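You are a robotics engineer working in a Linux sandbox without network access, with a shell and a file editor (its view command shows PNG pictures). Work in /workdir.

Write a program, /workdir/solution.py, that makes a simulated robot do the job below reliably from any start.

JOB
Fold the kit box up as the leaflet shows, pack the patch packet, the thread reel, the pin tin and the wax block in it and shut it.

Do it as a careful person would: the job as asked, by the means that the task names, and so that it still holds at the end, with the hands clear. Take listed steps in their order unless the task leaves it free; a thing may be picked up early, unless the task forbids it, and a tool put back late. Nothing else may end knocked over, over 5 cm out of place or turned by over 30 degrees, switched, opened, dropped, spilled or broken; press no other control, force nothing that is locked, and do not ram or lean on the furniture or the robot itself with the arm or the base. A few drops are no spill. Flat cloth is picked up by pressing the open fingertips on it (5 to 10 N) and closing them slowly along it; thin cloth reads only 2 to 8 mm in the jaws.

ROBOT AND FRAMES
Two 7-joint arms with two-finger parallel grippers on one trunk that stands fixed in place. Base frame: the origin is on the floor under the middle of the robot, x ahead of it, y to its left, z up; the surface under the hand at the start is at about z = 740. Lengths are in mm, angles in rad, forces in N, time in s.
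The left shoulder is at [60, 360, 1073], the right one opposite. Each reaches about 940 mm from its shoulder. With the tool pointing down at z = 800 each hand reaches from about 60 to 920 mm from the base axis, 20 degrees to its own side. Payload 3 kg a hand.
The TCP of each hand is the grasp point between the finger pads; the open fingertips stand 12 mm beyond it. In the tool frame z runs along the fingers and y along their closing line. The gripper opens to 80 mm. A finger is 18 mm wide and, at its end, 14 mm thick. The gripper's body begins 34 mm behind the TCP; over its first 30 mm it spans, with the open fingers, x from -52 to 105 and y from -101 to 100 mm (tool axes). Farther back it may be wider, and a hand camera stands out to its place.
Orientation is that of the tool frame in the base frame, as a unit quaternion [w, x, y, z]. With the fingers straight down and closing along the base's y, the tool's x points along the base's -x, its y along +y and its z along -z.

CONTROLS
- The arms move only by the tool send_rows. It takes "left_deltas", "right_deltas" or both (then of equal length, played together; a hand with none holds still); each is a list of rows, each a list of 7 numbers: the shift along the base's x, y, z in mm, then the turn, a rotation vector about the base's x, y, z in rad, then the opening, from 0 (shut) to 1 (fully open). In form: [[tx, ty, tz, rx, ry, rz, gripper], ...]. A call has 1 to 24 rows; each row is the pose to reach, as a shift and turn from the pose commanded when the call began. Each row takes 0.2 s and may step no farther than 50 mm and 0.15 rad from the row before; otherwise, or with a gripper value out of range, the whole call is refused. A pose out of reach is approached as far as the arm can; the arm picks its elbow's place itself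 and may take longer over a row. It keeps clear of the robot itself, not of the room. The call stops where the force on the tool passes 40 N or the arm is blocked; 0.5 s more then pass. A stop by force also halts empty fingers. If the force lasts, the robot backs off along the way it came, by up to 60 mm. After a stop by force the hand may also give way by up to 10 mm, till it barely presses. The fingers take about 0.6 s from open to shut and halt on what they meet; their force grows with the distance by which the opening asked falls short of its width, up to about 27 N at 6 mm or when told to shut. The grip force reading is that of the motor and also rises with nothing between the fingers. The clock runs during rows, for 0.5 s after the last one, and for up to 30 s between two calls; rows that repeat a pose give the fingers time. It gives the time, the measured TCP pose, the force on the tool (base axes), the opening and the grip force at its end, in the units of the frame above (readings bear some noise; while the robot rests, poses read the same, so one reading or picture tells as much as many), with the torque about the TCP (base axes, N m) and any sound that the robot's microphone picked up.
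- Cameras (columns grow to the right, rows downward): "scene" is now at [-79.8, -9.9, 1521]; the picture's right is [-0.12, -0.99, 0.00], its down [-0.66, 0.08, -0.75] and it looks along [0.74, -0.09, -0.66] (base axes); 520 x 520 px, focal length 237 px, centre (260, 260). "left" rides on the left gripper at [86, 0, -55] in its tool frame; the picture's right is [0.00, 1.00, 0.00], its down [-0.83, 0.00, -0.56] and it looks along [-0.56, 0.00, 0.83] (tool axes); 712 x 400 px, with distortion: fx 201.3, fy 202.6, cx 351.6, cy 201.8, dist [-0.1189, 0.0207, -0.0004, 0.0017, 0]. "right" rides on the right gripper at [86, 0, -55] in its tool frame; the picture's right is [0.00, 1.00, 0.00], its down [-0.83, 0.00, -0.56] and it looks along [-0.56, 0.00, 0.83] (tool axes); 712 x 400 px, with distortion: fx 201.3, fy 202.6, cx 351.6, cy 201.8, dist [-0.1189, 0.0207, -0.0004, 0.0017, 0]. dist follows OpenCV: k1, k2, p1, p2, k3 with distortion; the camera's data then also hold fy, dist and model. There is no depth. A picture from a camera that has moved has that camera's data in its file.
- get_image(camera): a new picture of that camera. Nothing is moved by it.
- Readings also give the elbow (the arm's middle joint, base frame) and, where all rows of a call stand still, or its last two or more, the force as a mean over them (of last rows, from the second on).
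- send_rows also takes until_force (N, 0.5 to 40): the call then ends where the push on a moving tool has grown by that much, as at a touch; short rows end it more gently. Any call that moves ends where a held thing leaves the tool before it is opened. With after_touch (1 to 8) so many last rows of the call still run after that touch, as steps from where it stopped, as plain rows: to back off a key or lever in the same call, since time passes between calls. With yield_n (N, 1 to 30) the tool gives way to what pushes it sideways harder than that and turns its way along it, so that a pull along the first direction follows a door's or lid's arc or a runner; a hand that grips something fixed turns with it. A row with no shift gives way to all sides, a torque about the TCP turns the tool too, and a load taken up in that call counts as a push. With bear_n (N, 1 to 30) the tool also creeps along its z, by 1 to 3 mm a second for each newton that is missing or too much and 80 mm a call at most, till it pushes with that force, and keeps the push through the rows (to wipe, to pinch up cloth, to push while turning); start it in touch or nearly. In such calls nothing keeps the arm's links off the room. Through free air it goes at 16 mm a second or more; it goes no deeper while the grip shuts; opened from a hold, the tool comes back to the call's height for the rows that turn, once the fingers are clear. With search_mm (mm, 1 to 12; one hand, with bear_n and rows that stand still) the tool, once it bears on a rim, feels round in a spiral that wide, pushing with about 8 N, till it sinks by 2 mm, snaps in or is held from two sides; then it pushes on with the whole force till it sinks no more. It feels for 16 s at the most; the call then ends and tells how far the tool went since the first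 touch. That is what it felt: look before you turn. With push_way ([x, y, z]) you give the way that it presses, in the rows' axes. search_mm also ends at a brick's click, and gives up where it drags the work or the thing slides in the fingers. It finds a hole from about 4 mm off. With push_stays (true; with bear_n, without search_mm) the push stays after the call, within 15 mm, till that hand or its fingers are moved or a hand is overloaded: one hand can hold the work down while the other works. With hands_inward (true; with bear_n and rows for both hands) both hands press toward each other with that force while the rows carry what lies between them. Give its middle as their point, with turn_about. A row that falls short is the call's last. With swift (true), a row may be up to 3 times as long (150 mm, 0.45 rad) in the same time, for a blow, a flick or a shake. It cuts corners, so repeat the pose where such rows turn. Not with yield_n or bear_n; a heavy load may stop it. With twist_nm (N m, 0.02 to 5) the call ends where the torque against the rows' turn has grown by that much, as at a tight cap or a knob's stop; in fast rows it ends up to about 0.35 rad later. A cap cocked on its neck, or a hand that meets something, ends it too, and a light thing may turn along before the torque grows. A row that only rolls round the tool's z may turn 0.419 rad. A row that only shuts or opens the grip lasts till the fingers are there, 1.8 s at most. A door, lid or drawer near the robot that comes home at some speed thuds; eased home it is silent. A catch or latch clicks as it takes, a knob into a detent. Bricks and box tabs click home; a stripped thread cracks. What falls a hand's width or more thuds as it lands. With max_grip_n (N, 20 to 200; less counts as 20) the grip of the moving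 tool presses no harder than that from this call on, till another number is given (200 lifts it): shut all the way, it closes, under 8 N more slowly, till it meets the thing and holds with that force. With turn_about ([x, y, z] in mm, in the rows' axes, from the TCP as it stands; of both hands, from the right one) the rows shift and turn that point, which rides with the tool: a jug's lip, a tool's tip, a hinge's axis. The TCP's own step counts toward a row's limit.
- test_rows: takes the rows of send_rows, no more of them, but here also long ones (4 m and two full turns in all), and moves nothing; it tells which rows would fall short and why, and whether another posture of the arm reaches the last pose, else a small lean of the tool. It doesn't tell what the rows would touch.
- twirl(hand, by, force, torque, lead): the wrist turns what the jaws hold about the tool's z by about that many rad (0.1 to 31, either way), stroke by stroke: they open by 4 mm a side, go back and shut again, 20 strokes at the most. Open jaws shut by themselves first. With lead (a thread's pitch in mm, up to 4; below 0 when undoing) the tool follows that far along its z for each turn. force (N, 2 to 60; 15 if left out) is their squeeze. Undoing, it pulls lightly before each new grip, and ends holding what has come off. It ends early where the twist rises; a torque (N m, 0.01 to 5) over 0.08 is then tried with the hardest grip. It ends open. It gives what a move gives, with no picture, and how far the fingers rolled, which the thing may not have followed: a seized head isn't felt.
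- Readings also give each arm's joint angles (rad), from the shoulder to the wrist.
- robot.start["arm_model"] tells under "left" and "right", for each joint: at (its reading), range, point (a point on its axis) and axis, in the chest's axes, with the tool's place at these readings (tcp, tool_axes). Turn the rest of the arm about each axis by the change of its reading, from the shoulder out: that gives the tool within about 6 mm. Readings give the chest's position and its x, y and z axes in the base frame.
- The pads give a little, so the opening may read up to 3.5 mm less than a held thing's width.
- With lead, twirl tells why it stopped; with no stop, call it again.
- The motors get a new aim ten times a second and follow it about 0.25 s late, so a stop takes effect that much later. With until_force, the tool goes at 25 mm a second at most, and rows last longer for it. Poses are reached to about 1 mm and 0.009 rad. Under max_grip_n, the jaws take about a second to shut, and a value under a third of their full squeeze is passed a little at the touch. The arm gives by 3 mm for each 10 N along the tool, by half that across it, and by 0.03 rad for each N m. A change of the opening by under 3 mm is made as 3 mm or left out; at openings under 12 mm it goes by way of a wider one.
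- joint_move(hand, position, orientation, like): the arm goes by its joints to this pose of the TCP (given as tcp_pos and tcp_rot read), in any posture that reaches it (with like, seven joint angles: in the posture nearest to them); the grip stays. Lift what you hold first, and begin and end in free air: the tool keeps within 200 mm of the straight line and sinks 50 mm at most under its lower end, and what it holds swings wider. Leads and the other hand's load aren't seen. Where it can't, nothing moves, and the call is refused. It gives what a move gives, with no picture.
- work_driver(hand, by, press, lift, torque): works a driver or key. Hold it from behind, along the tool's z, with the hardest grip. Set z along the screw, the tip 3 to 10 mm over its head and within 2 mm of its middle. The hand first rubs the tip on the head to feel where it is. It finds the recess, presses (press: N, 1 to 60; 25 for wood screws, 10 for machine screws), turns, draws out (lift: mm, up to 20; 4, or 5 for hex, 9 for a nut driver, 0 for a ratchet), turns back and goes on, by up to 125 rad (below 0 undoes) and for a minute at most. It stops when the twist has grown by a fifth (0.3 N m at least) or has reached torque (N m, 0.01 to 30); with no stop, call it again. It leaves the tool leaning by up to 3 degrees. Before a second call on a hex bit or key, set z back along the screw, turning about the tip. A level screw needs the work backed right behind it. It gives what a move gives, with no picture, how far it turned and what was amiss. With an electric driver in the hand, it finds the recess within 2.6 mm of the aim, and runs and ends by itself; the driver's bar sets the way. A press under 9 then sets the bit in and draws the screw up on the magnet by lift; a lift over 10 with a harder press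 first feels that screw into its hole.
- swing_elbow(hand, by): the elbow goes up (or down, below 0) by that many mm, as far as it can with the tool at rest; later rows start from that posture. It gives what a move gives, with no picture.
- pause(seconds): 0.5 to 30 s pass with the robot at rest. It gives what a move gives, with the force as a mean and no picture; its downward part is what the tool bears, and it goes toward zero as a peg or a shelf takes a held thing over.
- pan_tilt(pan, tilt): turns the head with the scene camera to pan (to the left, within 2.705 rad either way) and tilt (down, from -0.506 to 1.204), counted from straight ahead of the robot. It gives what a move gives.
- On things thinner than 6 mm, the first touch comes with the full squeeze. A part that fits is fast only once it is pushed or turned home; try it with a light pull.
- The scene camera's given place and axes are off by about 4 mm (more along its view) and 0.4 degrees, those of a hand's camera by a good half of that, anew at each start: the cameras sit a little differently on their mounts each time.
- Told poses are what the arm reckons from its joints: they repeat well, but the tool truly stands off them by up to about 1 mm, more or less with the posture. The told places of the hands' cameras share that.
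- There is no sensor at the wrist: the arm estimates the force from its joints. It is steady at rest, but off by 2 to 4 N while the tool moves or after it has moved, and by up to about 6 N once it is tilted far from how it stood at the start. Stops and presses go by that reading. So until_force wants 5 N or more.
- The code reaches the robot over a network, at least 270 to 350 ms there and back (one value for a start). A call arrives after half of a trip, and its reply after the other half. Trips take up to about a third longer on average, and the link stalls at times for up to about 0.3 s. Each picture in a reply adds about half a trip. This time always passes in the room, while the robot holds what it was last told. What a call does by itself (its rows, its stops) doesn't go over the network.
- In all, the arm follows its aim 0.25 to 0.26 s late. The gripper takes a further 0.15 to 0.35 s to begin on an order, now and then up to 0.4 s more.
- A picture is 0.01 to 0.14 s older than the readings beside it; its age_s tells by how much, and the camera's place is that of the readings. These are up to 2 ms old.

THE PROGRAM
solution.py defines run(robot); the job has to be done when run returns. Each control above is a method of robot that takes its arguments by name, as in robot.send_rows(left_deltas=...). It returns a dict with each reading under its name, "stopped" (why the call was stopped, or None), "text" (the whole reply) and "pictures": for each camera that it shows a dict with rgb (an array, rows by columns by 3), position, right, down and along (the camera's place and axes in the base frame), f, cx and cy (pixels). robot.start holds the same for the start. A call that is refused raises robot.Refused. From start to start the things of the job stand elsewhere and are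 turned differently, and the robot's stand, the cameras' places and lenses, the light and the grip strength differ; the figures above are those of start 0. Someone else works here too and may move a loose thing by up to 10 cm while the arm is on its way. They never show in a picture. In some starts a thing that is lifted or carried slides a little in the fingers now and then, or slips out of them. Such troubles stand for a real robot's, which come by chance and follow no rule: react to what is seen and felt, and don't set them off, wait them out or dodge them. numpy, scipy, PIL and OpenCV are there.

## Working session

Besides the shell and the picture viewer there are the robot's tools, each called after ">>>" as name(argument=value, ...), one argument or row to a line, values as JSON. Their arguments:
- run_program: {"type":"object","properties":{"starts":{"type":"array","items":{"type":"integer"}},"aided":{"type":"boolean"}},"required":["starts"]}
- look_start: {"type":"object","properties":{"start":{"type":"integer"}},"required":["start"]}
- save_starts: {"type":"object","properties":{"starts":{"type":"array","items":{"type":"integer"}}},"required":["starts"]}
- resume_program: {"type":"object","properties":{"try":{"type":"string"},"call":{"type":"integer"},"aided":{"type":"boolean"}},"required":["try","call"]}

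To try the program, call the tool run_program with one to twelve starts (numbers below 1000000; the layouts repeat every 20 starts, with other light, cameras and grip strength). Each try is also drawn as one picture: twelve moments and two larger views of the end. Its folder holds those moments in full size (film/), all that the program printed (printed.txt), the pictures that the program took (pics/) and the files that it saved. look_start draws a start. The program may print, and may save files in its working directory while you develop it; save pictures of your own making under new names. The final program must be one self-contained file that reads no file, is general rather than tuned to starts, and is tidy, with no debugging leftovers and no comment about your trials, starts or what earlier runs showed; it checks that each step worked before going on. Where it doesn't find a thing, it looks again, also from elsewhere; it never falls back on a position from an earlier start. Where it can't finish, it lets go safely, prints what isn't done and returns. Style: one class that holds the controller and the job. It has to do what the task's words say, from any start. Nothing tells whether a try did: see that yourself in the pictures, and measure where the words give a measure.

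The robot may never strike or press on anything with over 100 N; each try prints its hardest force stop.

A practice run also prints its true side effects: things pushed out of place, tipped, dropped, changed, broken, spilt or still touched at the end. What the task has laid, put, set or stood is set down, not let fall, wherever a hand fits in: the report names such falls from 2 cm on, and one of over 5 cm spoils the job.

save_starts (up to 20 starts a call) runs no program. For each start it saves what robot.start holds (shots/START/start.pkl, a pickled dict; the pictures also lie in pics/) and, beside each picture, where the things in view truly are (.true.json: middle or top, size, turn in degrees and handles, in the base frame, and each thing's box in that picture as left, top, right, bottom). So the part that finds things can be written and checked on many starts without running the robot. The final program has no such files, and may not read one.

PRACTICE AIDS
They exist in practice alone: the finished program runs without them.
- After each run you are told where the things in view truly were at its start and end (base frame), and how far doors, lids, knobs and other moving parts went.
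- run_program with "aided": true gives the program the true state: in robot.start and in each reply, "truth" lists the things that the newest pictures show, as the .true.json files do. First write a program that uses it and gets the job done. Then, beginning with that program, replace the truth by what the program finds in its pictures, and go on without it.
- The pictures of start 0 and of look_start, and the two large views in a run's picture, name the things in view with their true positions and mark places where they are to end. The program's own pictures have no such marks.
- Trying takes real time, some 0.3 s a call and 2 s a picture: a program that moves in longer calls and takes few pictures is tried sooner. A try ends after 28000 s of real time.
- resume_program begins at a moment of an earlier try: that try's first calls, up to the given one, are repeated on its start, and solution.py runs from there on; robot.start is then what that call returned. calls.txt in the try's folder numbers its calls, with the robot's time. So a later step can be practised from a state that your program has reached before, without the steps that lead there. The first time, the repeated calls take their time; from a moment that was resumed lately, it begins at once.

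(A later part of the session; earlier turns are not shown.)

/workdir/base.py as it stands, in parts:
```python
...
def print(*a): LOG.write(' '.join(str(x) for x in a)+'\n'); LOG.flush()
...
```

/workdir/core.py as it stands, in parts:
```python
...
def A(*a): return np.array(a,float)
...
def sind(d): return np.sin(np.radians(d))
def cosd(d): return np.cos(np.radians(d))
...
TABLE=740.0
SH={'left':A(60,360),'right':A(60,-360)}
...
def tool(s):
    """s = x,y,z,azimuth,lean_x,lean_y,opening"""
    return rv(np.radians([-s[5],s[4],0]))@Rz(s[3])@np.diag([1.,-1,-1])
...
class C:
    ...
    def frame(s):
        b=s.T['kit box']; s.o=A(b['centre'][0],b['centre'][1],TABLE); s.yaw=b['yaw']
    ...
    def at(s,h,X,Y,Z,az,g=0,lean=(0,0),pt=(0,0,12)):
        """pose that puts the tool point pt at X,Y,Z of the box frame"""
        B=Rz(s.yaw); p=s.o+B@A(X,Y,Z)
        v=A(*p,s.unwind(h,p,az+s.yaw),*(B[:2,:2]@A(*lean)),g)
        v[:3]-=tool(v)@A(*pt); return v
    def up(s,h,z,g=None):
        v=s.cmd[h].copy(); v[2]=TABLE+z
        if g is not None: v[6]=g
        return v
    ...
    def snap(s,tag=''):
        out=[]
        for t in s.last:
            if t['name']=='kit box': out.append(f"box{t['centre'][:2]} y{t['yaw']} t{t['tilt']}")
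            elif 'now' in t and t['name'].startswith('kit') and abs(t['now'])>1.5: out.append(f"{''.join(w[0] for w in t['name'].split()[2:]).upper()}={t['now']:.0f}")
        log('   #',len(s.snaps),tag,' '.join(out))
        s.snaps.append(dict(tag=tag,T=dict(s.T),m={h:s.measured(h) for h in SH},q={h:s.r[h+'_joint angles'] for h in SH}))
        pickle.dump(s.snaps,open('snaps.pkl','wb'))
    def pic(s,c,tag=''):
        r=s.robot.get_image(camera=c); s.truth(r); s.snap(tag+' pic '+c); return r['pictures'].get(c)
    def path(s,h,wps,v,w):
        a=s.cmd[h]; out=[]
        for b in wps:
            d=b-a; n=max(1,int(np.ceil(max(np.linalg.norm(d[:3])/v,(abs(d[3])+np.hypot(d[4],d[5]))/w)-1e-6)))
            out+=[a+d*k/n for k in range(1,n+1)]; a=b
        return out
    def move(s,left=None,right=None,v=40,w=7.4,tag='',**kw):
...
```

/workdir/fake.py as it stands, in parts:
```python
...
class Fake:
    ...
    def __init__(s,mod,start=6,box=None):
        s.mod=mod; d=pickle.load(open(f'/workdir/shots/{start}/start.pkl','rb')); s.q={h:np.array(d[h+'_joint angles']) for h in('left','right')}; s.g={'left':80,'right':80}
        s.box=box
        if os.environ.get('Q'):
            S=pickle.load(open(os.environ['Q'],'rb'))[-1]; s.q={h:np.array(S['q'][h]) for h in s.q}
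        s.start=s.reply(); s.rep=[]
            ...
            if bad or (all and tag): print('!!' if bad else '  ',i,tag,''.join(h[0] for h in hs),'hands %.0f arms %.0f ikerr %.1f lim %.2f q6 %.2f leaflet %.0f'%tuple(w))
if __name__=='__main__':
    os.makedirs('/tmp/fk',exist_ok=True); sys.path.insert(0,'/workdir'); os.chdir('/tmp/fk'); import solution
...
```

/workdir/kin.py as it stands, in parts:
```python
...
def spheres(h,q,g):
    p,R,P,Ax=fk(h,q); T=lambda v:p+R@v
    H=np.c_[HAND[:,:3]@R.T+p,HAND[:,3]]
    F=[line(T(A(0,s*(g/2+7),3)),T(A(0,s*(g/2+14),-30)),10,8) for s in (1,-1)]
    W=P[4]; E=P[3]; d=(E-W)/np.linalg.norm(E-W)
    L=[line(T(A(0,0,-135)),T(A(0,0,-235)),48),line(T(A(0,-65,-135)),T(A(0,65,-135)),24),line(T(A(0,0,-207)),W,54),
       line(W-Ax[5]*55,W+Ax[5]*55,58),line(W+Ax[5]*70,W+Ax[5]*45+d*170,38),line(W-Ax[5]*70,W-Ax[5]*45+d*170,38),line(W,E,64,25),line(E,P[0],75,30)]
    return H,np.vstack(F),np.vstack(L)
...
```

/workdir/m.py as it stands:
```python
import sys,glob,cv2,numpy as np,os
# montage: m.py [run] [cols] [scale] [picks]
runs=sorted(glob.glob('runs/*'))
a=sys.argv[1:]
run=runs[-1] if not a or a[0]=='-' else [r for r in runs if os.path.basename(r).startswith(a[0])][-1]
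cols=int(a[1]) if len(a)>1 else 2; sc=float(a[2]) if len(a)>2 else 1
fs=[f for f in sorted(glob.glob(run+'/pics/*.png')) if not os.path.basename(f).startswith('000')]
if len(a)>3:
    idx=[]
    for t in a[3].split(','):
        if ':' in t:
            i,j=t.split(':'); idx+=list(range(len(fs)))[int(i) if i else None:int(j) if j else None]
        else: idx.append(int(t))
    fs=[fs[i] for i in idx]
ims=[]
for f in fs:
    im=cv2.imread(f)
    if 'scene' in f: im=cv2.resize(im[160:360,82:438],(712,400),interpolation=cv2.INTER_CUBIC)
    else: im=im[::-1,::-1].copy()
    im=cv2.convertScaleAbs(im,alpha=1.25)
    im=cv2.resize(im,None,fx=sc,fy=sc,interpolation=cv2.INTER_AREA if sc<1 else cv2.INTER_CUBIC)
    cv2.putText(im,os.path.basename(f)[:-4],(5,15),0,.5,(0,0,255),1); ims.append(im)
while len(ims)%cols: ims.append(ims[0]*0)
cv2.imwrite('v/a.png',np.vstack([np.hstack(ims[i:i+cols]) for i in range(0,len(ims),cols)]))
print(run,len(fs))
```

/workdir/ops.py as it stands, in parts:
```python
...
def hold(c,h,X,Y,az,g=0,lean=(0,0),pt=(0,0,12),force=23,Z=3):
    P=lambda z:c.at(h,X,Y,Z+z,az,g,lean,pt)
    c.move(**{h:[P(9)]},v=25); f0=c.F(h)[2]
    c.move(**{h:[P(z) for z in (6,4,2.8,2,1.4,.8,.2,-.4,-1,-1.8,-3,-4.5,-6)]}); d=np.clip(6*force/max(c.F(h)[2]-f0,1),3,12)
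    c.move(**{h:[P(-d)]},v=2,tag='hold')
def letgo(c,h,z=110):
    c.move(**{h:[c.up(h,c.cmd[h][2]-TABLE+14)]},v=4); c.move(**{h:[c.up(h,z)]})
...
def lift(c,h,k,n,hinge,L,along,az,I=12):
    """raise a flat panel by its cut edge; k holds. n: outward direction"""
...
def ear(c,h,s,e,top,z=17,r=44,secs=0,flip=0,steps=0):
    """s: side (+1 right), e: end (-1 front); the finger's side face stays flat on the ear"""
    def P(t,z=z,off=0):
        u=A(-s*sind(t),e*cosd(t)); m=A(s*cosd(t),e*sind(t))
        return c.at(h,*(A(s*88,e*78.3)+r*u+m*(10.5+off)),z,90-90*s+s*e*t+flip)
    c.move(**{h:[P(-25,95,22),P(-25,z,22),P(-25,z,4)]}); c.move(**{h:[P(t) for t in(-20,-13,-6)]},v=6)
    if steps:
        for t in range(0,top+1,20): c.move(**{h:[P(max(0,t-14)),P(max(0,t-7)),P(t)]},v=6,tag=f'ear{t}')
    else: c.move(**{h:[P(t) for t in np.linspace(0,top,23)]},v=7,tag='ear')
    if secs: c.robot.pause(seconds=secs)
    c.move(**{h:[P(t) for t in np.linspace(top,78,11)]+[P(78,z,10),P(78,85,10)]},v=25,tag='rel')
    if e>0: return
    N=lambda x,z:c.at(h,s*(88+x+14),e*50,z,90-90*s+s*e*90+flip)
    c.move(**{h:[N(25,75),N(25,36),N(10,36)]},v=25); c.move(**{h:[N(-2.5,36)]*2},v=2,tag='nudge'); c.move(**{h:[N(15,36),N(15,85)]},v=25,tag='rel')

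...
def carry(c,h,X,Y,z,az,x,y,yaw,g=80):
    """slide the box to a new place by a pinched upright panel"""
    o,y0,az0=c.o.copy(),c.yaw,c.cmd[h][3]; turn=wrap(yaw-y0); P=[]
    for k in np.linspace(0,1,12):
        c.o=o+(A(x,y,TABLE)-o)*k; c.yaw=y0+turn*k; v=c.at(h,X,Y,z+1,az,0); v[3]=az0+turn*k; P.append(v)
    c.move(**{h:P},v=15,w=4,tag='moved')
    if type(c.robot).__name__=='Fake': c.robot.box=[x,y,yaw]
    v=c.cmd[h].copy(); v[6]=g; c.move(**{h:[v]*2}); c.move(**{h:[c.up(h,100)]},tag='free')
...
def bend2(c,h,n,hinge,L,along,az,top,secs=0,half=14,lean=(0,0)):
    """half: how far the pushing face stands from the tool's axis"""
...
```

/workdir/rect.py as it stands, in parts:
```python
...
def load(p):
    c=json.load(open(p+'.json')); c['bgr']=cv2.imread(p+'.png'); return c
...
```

```bash
cd /workdir && nproc && cat > srch.py <<'EOF'
import os,sys,pickle,itertools,numpy as np
sys.path.insert(0,'/workdir'); import kin
os.makedirs('/tmp/fk',exist_ok=True); os.chdir('/tmp/fk'); import core
from core import *
from multiprocessing import Pool
d=pickle.load(open('/workdir/shots/6/start.pkl','rb'))
c0=C(type('R',(),{'start':d})())
Q0={h:np.array(d[h+'_joint angles']) for h in SH}; V0={h:c0.cmd[h].copy() for h in SH}
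OTHER={'left':'right','right':'left'}
def reach(h,v,q=None,a=None):
    q=Q0[h] if q is None else q; a=V0[h] if a is None else a
    n=int(max(np.linalg.norm((v-a)[:3])/70,abs(v[3]-a[3])/30,np.hypot(*(v-a)[4:6])/12))+1
    for k in range(1,n+1): u=a+(v-a)*k/n; q,e,m=kin.ik(h,q,u[:3],tool(u))
    S=kin.spheres(h,q,v[6]); al=np.vstack([S[0],S[2]])
    leaf=((745-al[:,0])*0.82+(al[:,2]-740)*0.57-al[:,3]).min()
    return dict(q=q,v=v,S=S,own=min(60 if e<1 else -50,(m-.05)*300,leaf+10,(q[5]-.05)*300))
def seq(h,vs):
    out=[]; q=a=None
    for v in vs: r=reach(h,v,q,a); q,a=r['q'],v; out.append(r)
    return out
def clear(a,b):
    a,b=a['S'],b['S']
    return min(kin.gap(np.vstack(a[:2]),np.vstack(b[:2]))+10,kin.gap(a[2],np.vstack(b)),kin.gap(b[2],np.vstack(a)))
def bestpair(W,H,ok=lambda a,b:True):
    B=(-999,)
    for kw,w in W.items():
        ow=min(r['own'] for r in w)
        if ow<=B[0]: continue
        for kh,hh in H.items():
            if kw[0]==kh[0] or not ok(kw,kh) or min(ow,hh['own'])<=B[0]: continue
            s=min(ow,hh['own'],*[clear(r,hh) for r in w])
            if s>B[0]: B=(round(s),kw,kh)
    return B
def job(p):
    c=c0; c.o=A(p[0],p[1],740); c.yaw=p[2]; out={}
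    for s in (1,-1):
        W={(h[0],az,Y):seq(h,[c.at(h,s*151,Y,0,az),c.at(h,s*112,Y,37,az)]) for h in SH for az in(90,270) for Y in(200,250)}
        H={(h[0],Y,lx,ly):reach(h,c.at(h,-25*s,Y,3,90+90*s,0,(-s*lx,ly))) for h in SH for Y in(185,230,275) for lx,ly in((0,0),(20,0),(12,15),(12,-15))}
        out['wing%+d'%s]=bestpair(W,H,lambda w,k:(w[2]-132.6)/(k[1]-132.6)<1.6)
    W={(h[0],az,X):seq(h,[c.at(h,X,354,0,az),c.at(h,X,315,37,az)]) for h in SH for az in(0,180) for X in(-40,40)}
    H={(h[0],X,ly):reach(h,c.at(h,X,175,3,270,0,(0,ly))) for h in SH for X in(-30,30) for ly in(0,-15)}
    out['flap']=bestpair(W,H)
    for s in (1,-1):
        def P(h,t,flip):
            u=A(-s*sind(t),cosd(t)); m=A(s*cosd(t),sind(t))
            v=c.at(h,*(A(s*88,78.3)+44*u+m*10.5),17,90-90*s+s*60+flip); v[3]+=s*(np.clip(t,-25,140)-60); return v
        W={(h[0],f):seq(h,[P(h,t,f) for t in(-40,20,90,162)]) for h in SH for f in(0,180)}
        H={}
        for h in SH:
            H[(h[0],'lid')]=reach(h,c.at(h,0,275,3,90,80,(0,8)))
            H[(h[0],'fw')]=reach(h,c.at(h,-45*s,-78.3,20,90+90*s,9))
        out['ear%+d'%s]=bestpair(W,H)
    return p,out
if __name__=='__main__':
    G=list(itertools.product(*eval(sys.argv[1])))
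    R=Pool(os.cpu_count()).map(job,G)
    R.sort(key=lambda r:-min(v[0] for v in r[1].values()))
    for p,o in R[:int(sys.argv[2])]: print(p,' '.join(f"{k}:{v}".replace(' ','').replace("'",'') for k,v in o.items()))
EOF
export OMP_NUM_THREADS=1; time python3 srch.py "[(470,530),(-40,30,100),(90,120,150,180,210)]" 14
```

```text
2
(470, 100, 180) wing+1:(16,(l,90,200),(r,275,20,0)) wing-1:(10,(l,270,200),(r,275,0,0)) flap:(25,(r,0,-40),(l,30,-15)) ear+1:(17,(l,180),(r,lid)) ear-1:(17,(l,180),(r,lid))
(470, 30, 180) wing+1:(16,(l,90,200),(r,275,12,15)) wing-1:(10,(l,270,200),(r,275,0,0)) flap:(42,(r,180,-40),(l,30,-15)) ear+1:(9,(l,180),(r,lid)) ear-1:(16,(l,180),(r,lid))
(530, 30, 180) wing+1:(15,(l,90,200),(r,275,12,15)) wing-1:(7,(r,90,250),(l,230,20,0)) flap:(42,(r,0,-40),(l,30,-15)) ear+1:(16,(l,180),(r,lid)) ear-1:(40,(l,180),(r,lid))
(530, 100, 180) wing+1:(17,(l,90,200),(r,275,20,0)) wing-1:(7,(r,90,250),(l,230,20,0)) flap:(42,(r,180,-40),(l,30,-15)) ear+1:(32,(l,180),(r,lid)) ear-1:(40,(l,180),(r,lid))
(470, 30, 210) wing+1:(22,(r,90,250),(l,230,20,0)) wing-1:(7,(l,270,200),(r,185,12,15)) flap:(42,(r,0,40),(l,-30,-15)) ear+1:(6,(r,0),(l,fw)) ear-1:(40,(l,180),(r,lid))
(470, 100, 210) wing+1:(27,(r,270,250),(l,230,12,-15)) wing-1:(6,(l,270,200),(r,275,12,-15)) flap:(42,(r,0,40),(l,-30,-15)) ear+1:(6,(r,0),(l,fw)) ear-1:(40,(l,180),(r,lid))
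(530, -40, 180) wing+1:(13,(l,270,200),(r,275,12,15)) wing-1:(3,(r,90,250),(l,230,20,0)) flap:(42,(r,180,-40),(l,30,-15)) ear+1:(5,(r,0),(l,fw)) ear-1:(40,(l,180),(r,lid))
(470, -40, 180) wing+1:(16,(l,270,200),(r,275,12,15)) wing-1:(-6,(r,90,200),(l,185,12,-15)) flap:(41,(r,180,-40),(l,30,-15)) ear+1:(5,(r,0),(l,fw)) ear-1:(23,(l,180),(r,lid))
(470, -40, 210) wing+1:(15,(r,90,250),(l,230,12,-15)) wing-1:(-8,(r,90,200),(l,185,12,-15)) flap:(42,(r,0,40),(l,-30,-15)) ear+1:(5,(r,0),(l,fw)) ear-1:(40,(l,180),(r,lid))
(470, 30, 150) wing+1:(12,(l,270,200),(r,275,20,0)) wing-1:(12,(r,90,250),(l,275,20,0)) flap:(-15,(r,0,40),(l,-30,0)) ear+1:(-17,(r,0),(l,fw)) ear-1:(6,(r,0),(l,fw))
(470, 30, 120) wing+1:(-14,(l,270,250),(r,230,20,0)) wing-1:(-15,(l,270,200),(r,275,20,0)) flap:(0,(r,0,-40),(l,30,-15)) ear+1:(-19,(l,0),(r,fw)) ear-1:(5,(r,0),(l,fw))
(530, 30, 120) wing+1:(2,(l,270,200),(r,275,12,-15)) wing-1:(19,(r,270,200),(l,230,12,15)) flap:(-13,(l,0,40),(r,-30,-15)) ear+1:(-27,(l,180),(r,fw)) ear-1:(6,(r,0),(l,fw))
(530, 30, 150) wing+1:(19,(l,270,200),(r,275,20,0)) wing-1:(11,(r,90,200),(l,230,20,0)) flap:(-27,(r,0,-40),(l,-30,0)) ear+1:(-23,(r,0),(l,fw)) ear-1:(6,(r,0),(l,fw))
(470, -40, 90) wing+1:(-29,(l,270,200),(r,185,0,0)) wing-1:(-15,(r,90,250),(l,230,0,0)) flap:(4,(l,180,40),(r,-30,-15)) ear+1:(6,(l,0),(r,fw)) ear-1:(6,(r,0),(l,fw))
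real	0m22.622s
user	0m42.404s
sys	0m0.071s
```

```bash
cd /workdir && python3 - <<'EOF'
s=open('ops.py').read()
s=s.replace("        return c.at(h,*(A(s*88,e*78.3)+r*u+m*(10.5+off)),z,90-90*s+s*e*t+flip)",
"""        d=t-np.clip(t,-25,140); w=9*cosd(d)+14*abs(sind(d))
        v=c.at(h,*(A(s*88,e*78.3)+r*u+m*(1.5+w+off)),z,90-90*s+s*e*60+flip); v[3]+=s*e*(t-d-60); return v""")
s=s.replace("c.move(**{h:[P(-25,95,22),P(-25,z,22),P(-25,z,4)]}); c.move(**{h:[P(t) for t in(-20,-13,-6)]},v=6)","c.move(**{h:[c.up(h,max(95,c.cmd[h][2]-TABLE)),P(-25,95,24),P(-25,z,24),P(-25,z,4)]}); c.move(**{h:[P(t) for t in(-20,-13,-6)]},v=6)")
open('ops.py','w').write(s)
EOF
cat > e2.py <<'EOF'
def run(robot):
    c=C(robot); c.frame(); L,R='left','right'
    letgo(c,R,130); c.move(right=[c.at(R,-55,200,150,180,80),c.at(R,0,200,150,90,80)])
    c.move(left=[c.at(L,0,-78.3,80,0,40),c.at(L,0,-78.3,22,0,40)],v=20); c.move(left=[c.at(L,0,-78.3,22,0,0)]*3,tag='pinch')
    carry(c,L,0,-78.3,22,0,480,45,180,g=40); c.pic(L); c.frame()
    c.move(right=[c.at(R,0,305,100,90,80)]); hold(c,R,0,305,90,80,(0,8),force=18)
    for s in (1,-1): ear(c,L,s,1,165,flip=180); c.pic(L)
    for s in (-1,1):
        letgo(c,R,90); c.move(left=[c.at(L,s*151,200,100,270)],right=[c.at(R,-25*s,330,90,90+90*s,0)]); c.pic(L); c.frame()
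        hold(c,R,-25*s,288,90+90*s,0,(-8*(s+1),0))
        lift(c,L,R,(s,0),82,43,(0,200),270)
    letgo(c,R,90); c.move(right=[c.at(R,0,308,90,90,80)]); hold(c,R,0,308,90,80,(0,10)); c.pic(L); c.frame()
    bend2(c,L,(1,0),82,43,(0,202),270,176,15,lean=(0,-10))
    bend2(c,L,(-1,0),82,43,(0,202),270,176,0,lean=(0,-10))
    letgo(c,R,100); c.move(right=[c.at(R,-40,360,100,180)],left=[c.at(L,20,165,100,270,0)]); c.pic(R); c.frame()
    hold(c,L,20,165,270,0,(0,-15))
    lift(c,R,L,(0,1),286,42,(-30,0),180)
    letgo(c,L,90); c.move(left=[c.at(L,0,130,90,270,80)],right=[c.at(R,0,360,100,90)]); hold(c,L,0,130,270,80,(0,-8)); c.pic(R); c.frame()
    bend2(c,R,(0,1),286,42,(0,0),90,176,15,half=9)
    c.pic(R)
EOF
cat core.py ops.py e2.py > solution.py; Q=/workdir/runs/030_start10/snaps.pkl python3 fake.py 514 -149 179
```

```text
!! 0  r hands 25 arms 21 ikerr 0.0 lim 0.83 q6 0.68 leaflet 103
!! 1  r hands 8 arms 20 ikerr 0.0 lim 0.76 q6 0.72 leaflet 128
!! 31 lift lr hands 2 arms 11 ikerr 0.0 lim 0.49 q6 0.21 leaflet 51
!! 32  lr hands 8 arms 17 ikerr 0.3 lim 0.49 q6 0.21 leaflet 57
!! 36  lr hands -36 arms -22 ikerr 0.2 lim 0.37 q6 0.36 leaflet 119
!! 48  r hands 44 arms 22 ikerr 0.3 lim 0.44 q6 0.47 leaflet 167
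```

```bash
cd /workdir && python3 - <<'EOF'
s=open('e2.py').read()
s=s.replace("letgo(c,R,90); c.move(left=[c.at(L,s*151,200,100,270)],right=[c.at(R,-25*s,330,90,90+90*s,0)]); c.pic(L); c.frame()",
"letgo(c,R,90); c.move(right=[c.at(R,0,380,90,90,0)]); c.move(left=[c.at(L,s*151,200,100,270)]); c.move(right=[c.at(R,-30*s,380,90,90+90*s,0),c.at(R,-30*s,288,60,90+90*s,0)]); c.pic(L); c.frame()")
s=s.replace("hold(c,R,-25*s,288,90+90*s,0,(-8*(s+1),0))","hold(c,R,-30*s,288,90+90*s,0,(-12*s,0))")
open('e2.py','w').write(s)
EOF
cat core.py ops.py e2.py > solution.py; Q=/workdir/runs/030_start10/snaps.pkl python3 fake.py 514 -149 179
```

```text
!! 0  r hands 25 arms 21 ikerr 0.0 lim 0.83 q6 0.68 leaflet 103
!! 1  r hands 8 arms 20 ikerr 0.0 lim 0.76 q6 0.72 leaflet 128
!! 28  r hands 61 arms 58 ikerr 0.2 lim 0.33 q6 0.06 leaflet 103
!! 29  r hands 81 arms 82 ikerr 0.1 lim 0.21 q6 0.06 leaflet 103
!! 30 hold r hands 86 arms 78 ikerr 0.0 lim 0.17 q6 0.07 leaflet 103
!! 33 lift lr hands 31 arms 46 ikerr 0.0 lim 0.17 q6 0.07 leaflet 51
!! 34  lr hands 37 arms 52 ikerr 0.3 lim 0.17 q6 0.08 leaflet 57
!! 36  r hands 89 arms 86 ikerr 0.1 lim 0.19 q6 0.06 leaflet 86
!! 37  r hands 74 arms 70 ikerr 0.1 lim 0.30 q6 0.04 leaflet 86
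!! 38  r hands 79 arms 70 ikerr 0.3 lim 0.28 q6 0.09 leaflet 86
!! 51  r hands 44 arms 8 ikerr 0.3 lim 0.42 q6 0.41 leaflet 170
!! 52  r hands 48 arms 20 ikerr 0.0 lim 0.43 q6 0.18 leaflet 176
```

```bash
cd /workdir && sed -i 's/0,(-12\*s,0))/0,(-12 if s>0 else 4,0))/' e2.py && cat core.py ops.py e2.py > solution.py
```

```text
(no output)
```

>>> resume_program(
  try="030_start10",
  call=129,
  aided=true,
)

```text
start 10: the program ran to its end; ended at 608 s after 92 calls; force stops 0; side effects: kit box lid is still touched; picture: runs/031_start10/film.png
truly, at the start (base frame, mm): kit box middle [600.0, -53.0, 741.0], turned 161.0 degrees; patch packet middle [672.0, 293.0, 750.0], turned 21.0 degrees; kit box inside top [599.0, -55.0, 743.0], turned 161.0 degrees; thread reel middle [442.0, 164.0, 754.0], turned -60.0 degrees; pin tin middle [540.0, 354.0, 749.0], turned -16.0 degrees; wax block middle [595.0, 202.0, 749.0], turned -26.0 degrees; kit box left back ear middle [671.0, -191.0, 741.0], turned to 0.0 degrees (shut 90.0, open 0.0); kit box back wall middle [565.0, -155.0, 741.0], turned to -0.0 degrees (shut 90.0, open 0.0); kit box left lid wing middle [627.0, -287.0, 741.0], turned to 0.0 degrees (shut 90.0, open 0.0); kit box left side middle [706.0, -90.0, 741.0], turned to 0.0 degrees (shut 90.0, open 0.0); kit box lid middle [532.0, -251.0, 741.0], turned to 0.0 degrees (shut 90.0, open 0.0); kit box right front ear middle [529.0, 85.0, 741.0], turned to -0.0 degrees (shut 90.0, open 0.0); kit box right back ear middle [459.0, -118.0, 741.0], turned to 0.0 degrees (shut 90.0, open 0.0); box leaflet middle [894.0, -45.0, 873.0], turned -88.0 degrees; kit box right lid wing middle [435.0, -221.0, 741.0], turned to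 0.0 degrees (shut 90.0, open 0.0); kit box left front ear middle [741.0, 12.0, 741.0], turned to -0.0 degrees (shut 90.0, open 0.0)
truly, at the end (base frame, mm): kit box middle [485.0, 63.0, 742.0], turned 179.0 degrees; patch packet middle [672.0, 293.0, 750.0], turned 21.0 degrees; kit box inside top [485.0, 62.0, 743.0], turned 179.0 degrees; thread reel middle [442.0, 171.0, 754.0], turned -56.0 degrees; pin tin middle [540.0, 354.0, 749.0], turned -16.0 degrees; wax block middle [595.0, 202.0, 749.0], turned -26.0 degrees; kit box back wall middle [484.0, -44.0, 741.0], turned to -0.1 degrees (shut 90.0, open 0.0); kit box lid middle [483.0, -146.0, 741.0], turned to 0.1 degrees (shut 90.0, open 0.0); kit box left back ear middle [543.0, -15.0, 768.0], turned to 91.2 degrees (shut 90.0, open 0.0); kit box right back ear middle [425.0, -14.0, 768.0], turned to 90.9 degrees (shut 90.0, open 0.0); kit box lid flap middle [482.0, -235.0, 759.0], turned to 54.5 degrees (shut 90.0, open 0.0); kit box right lid wing middle [405.0, -148.0, 761.0], turned to 103.5 degrees (shut 90.0, open 0.0); kit box left lid wing middle [564.0, -150.0, 761.0], turned to 90.3 degrees (shut 90.0, open 0.0); kit box left side middle [572.0, 62.0, 767.0], turned to 88.5 degrees (shut 90.0, open 0.0); kit box right side middle [398.0, 64.0, 767.0], turned to 88.6 degrees (shut 90.0, open 0.0); kit box inner wall middle [486.0, 138.0, 769.0], turned to 102.1 degrees (shut 90.0, open 0.0)
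truly, parts that move: kit box left back ear turns from 90 (shut) to 0 (open) degrees: 0 at the start, -34.4 to 172 on the way, 91.2 at the end; kit box back wall turns from 90 (shut) to 0 (open) degrees: -0 at the start, -1.1 to 0.1 on the way, -0.1 at the end; kit box left lid wing turns from 90 (shut) to 0 (open) degrees: 0 at the start, 0 to 171.7 on the way, 90.3 at the end; kit box left side turns from 90 (shut) to 0 (open) degrees: 0 at the start, 0 to 90.9 on the way, 88.5 at the end; kit box lid turns from 90 (shut) to 0 (open) degrees: 0 at the start, -1.8 to 1.1 on the way, 0.1 at the end; kit box right front ear turns from 90 (shut) to 0 (open) degrees: -0 at the start, -0 to 90.1 on the way, 89.6 at the end; kit box right back ear turns from 90 (shut) to 0 (open) degrees: 0 at the start, -42.9 to 172 on the way, 90.9 at the end; kit box right lid wing turns from 90 (shut) to 0 (open) degrees: 0 at the start, 0 to 172 on the way, 103.5 at the end
```

```bash
cd /workdir && ./L | sed -E 's/(FW|WT|IW|LFE|RFE)=[-0-9]* *//g'; python3 m.py - 3 0.66
```

```text
pinch l tcp[-0.6 -78.6 34.1] e[-0.6 -0.3 0.1] F[0.6 -0.5 -1.1] w=9.4 # 0 pinch box[514, -150] y179.0 LS=91 RS=91
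moved l tcp[-0.7 -78. 35.2] e[-0.7 0.3 0.2] F[-0. 0.7 -4. ] w=9.4 # 1 moved box[480, 44] y180.0 LS=91 RS=91 RBE=-43 LBE=-34
free l tcp[-0.4 -77.9 99.6] e[-0.4 0.4 -0.4] F[1.2 0.1 -3.6] w=40.5 # 2 free box[480, 44] y180.0 LS=91 RS=91 RBE=-43 LBE=-34
 # 3 pic left box[480, 44] y180.0 LS=91 RS=91 RBE=-43 LBE=-34
hold r tcp[0.8 307.3 16.1] e[0.8 0.6 6.2] F[2.2 2. 22. ] w=79.9 # 4 hold box[480, 44] y180.0 LS=91 RS=91
ear l tcp[44.5 91.6 28.9] e[-0.4 -0. -0.1] F[1.9 1.8 -0.4] ear l tcp[60.2 40.4 29.4] e[-1.4 0.6 0.4] F[-4.2 2.4 -1. ] # 5 ear box[480, 44] y180.0 RBE=172 RS=88 
rel l tcp[49.6 107. 97.1] e[0.4 -0.5 0.1] F[0.1 -1.2 -2.9] # 6 rel box[480, 44] y180.0 RBE=91 RS=88 LBE=-34 LS=91 
 # 7 pic left box[480, 44] y180.0 RBE=91 RS=88 LBE=-34 LS=91 
ear l tcp[-44.9 92.5 29.5] e[-0. 0.9 0.5] F[1.6 2.4 -3.2] ear l tcp[-61.1 41.3 30. ] e[0.5 1.5 1. ] F[6. 3.3 -0.1] # 8 ear box[481, 44] y180.0 LBE=172 LS=88 RBE=91 
rel l tcp[-49.3 107.4 97.5] e[-0.1 -0.1 0.5] F[-1.1 -0. -3.4] # 9 rel box[481, 44] y180.0 LBE=91 RBE=91 LS=88 RS=88 
 # 10 pic left box[481, 44] y180.0 LBE=91 RBE=91 LS=88 RS=88 
 # 11 pic left box[481, 44] y180.0 LBE=91 RBE=91 LS=88 RS=88
hold r tcp[31.9 289.2 15.4] e[1.1 1.2 6.4] F[1.7 2. 24.6] # 12 hold box[481, 44] y180.0 LBE=91 RBE=91 LS=88 RS=88
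lift l tcp[-115.8 197.2 48.9] e[-2.8 -2.8 0.4] F[-6.5 -4.4 -1.7] lift r tcp[31.7 288.2 15.5] e[2.4 0.2 6.5] F[4.2 1.2 24.7] # 13 lift box[475, 46] y-179.0 t1 LF=2 LLW=56 L=-2 LBE=91 LS=88 RBE=91 RS=88 
rel l tcp[-162.9 199.4 100.5] e[-0.4 -0.6 0.5] F[-2.6 -0.1 -3.7] # 14 rel box[475, 46] y-179.0 LLW=26 LBE=91 RBE=91 LS=88 RS=88
 # 15 pic left box[475, 45] y-179.0 LLW=26 RBE=91 LBE=91 RS=88 LS=88 
 r tcp[-31.9 289.2 16.8] e[0.6 1.2 8.1] F[4. 3.5 23.4] hold r tcp[-31.9 289.2 16.8] e[0.6 1.2 8. ] F[3.6 3.4 23.8] # 16 hold box[475, 45] y-179.0 LLW=26 RBE=91 LBE=91 RS=88 LS=88
lift l tcp[114.9 197.6 48.8] e[1.9 -2.4 0.3] F[8.8 -7.6 3.3] lift r tcp[-32.7 289. 16.9] e[-1.7 1. 8.1] F[-2. 5.2 22.5] # 17 lift box[481, 46] y180.0 RLW=60 LLW=26 RBE=91 RS=89 LBE=91 LS=88 
 r tcp[-32.8 289. 16.9] e[-0.3 1. 8.1] F[4.4 4.1 24. ] rel l tcp[162.2 199.5 100. ] e[-0.3 -0.5 0. ] F[0.3 -0.9 -2.1] # 18 rel box[481, 46] y180.0 LLW=26 RLW=28 RBE=91 LBE=91 RS=89 LS=88
hold r tcp[0.9 311.1 16.1] e[0.9 1. 6.9] F[2.6 2.2 25.4] w=79.9 # 19 hold box[481, 46] y180.0 RLW=28 LLW=26 RBE=91 RS=89 LBE=91
 # 20 pic left box[481, 46] y180.0 RLW=28 LLW=26 RBE=91 RS=89 LBE=91
over l tcp[62.1 200.2 19.6] e[-0.1 0.3 2.4] F[4. -0.3 2.9] # 21 over box[482, 46] y180.0 RLW=172 RBE=91 LLW=26 LBE=91 RS=89 LS=88 
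rel l tcp[125. 201.7 101.7] e[-1. -0.3 -0.3] F[1.6 0. -3. ] # 22 rel box[482, 46] y180.0 RLW=104 LLW=26 RBE=91 RS=89 LBE=91 LS=88
over l tcp[-62.5 200. 19.7] e[-0.3 0.1 2.5] F[1.7 -2.2 1.3] # 23 over box[481, 47] y180.0 LLW=172 LBE=91 RLW=104 RBE=91 LS=88 RS=89 
rel l tcp[-126.3 201.2 101.7] e[-0.3 -0.8 -0.3] F[-0.4 0.2 -3.2] # 24 rel box[481, 47] y180.0 LLW=90 RLW=104 LBE=91 LS=88 RBE=91
 # 25 pic right box[481, 47] y180.0 RLW=104 RBE=91 LLW=90 LBE=91 RS=89 LS=88 
hold l tcp[19.2 161.9 15.9] e[-0.8 0. 9.1] F[6.7 -7.8 20. ] # 26 hold box[481, 47] y180.0 RLW=104 RBE=91 LLW=90 LBE=91 RS=89 LS=88 
lift l tcp[18.7 162.6 15.7] e[-1.3 -0.8 8.9] F[5.5 -10.7 20.1] lift r tcp[-29.3 319.9 50. ] e[0.7 3.4 2.3] F[1.6 10.2 10.2] # 27 lift box[481, 46] y180.0 LF=60 RLW=104 RBE=91 LLW=90 LBE=91 RS=89 LS=88 
 l tcp[18.7 162.5 15.8] e[-1.3 0.6 9. ] F[5.7 -6. 19.6] rel r tcp[-28.4 366.9 100. ] e[1.6 0.9 0. ] F[0.2 1.6 2. ] # 28 rel box[481, 46] y180.0 RLW=104 RBE=91 LF=28 LLW=90 LBE=91 RS=89 LS=88 
hold l tcp[-1. 128.2 15.4] e[-1. -0.1 9.8] F[6. -6.6 21.4] w=79.9 # 29 hold box[481, 47] y180.0 LBE=91 RBE=91 LF=28 RLW=104 LLW=90 LS=88 RS=89 
 # 30 pic right box[481, 47] y180.0 LBE=91 RBE=91 LF=28 RLW=104 LLW=90 LS=88 RS=89
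over r tcp[-0.4 276.4 17. ] e[-0.4 14.2 -0.3] F[-1.9 32.3 1.3] # 31 over box[484, 66] y180.0 LF=94 LBE=91 RBE=91 RLW=104 LLW=90 LS=88 RS=89
rel r tcp[1.7 325.8 102.1] e[1.7 0.8 0.1] F[-0.8 0.1 -0.3] # 32 rel box[485, 63] y179.0 LBE=91 RBE=91 LF=54 RLW=104 LLW=90 LS=88 RS=89
 # 33 pic right box[485, 63] y179.0 LBE=91 RBE=91 LF=54 RLW=104 LLW=90 LS=88 RS=89
runs/031_start10 9
```

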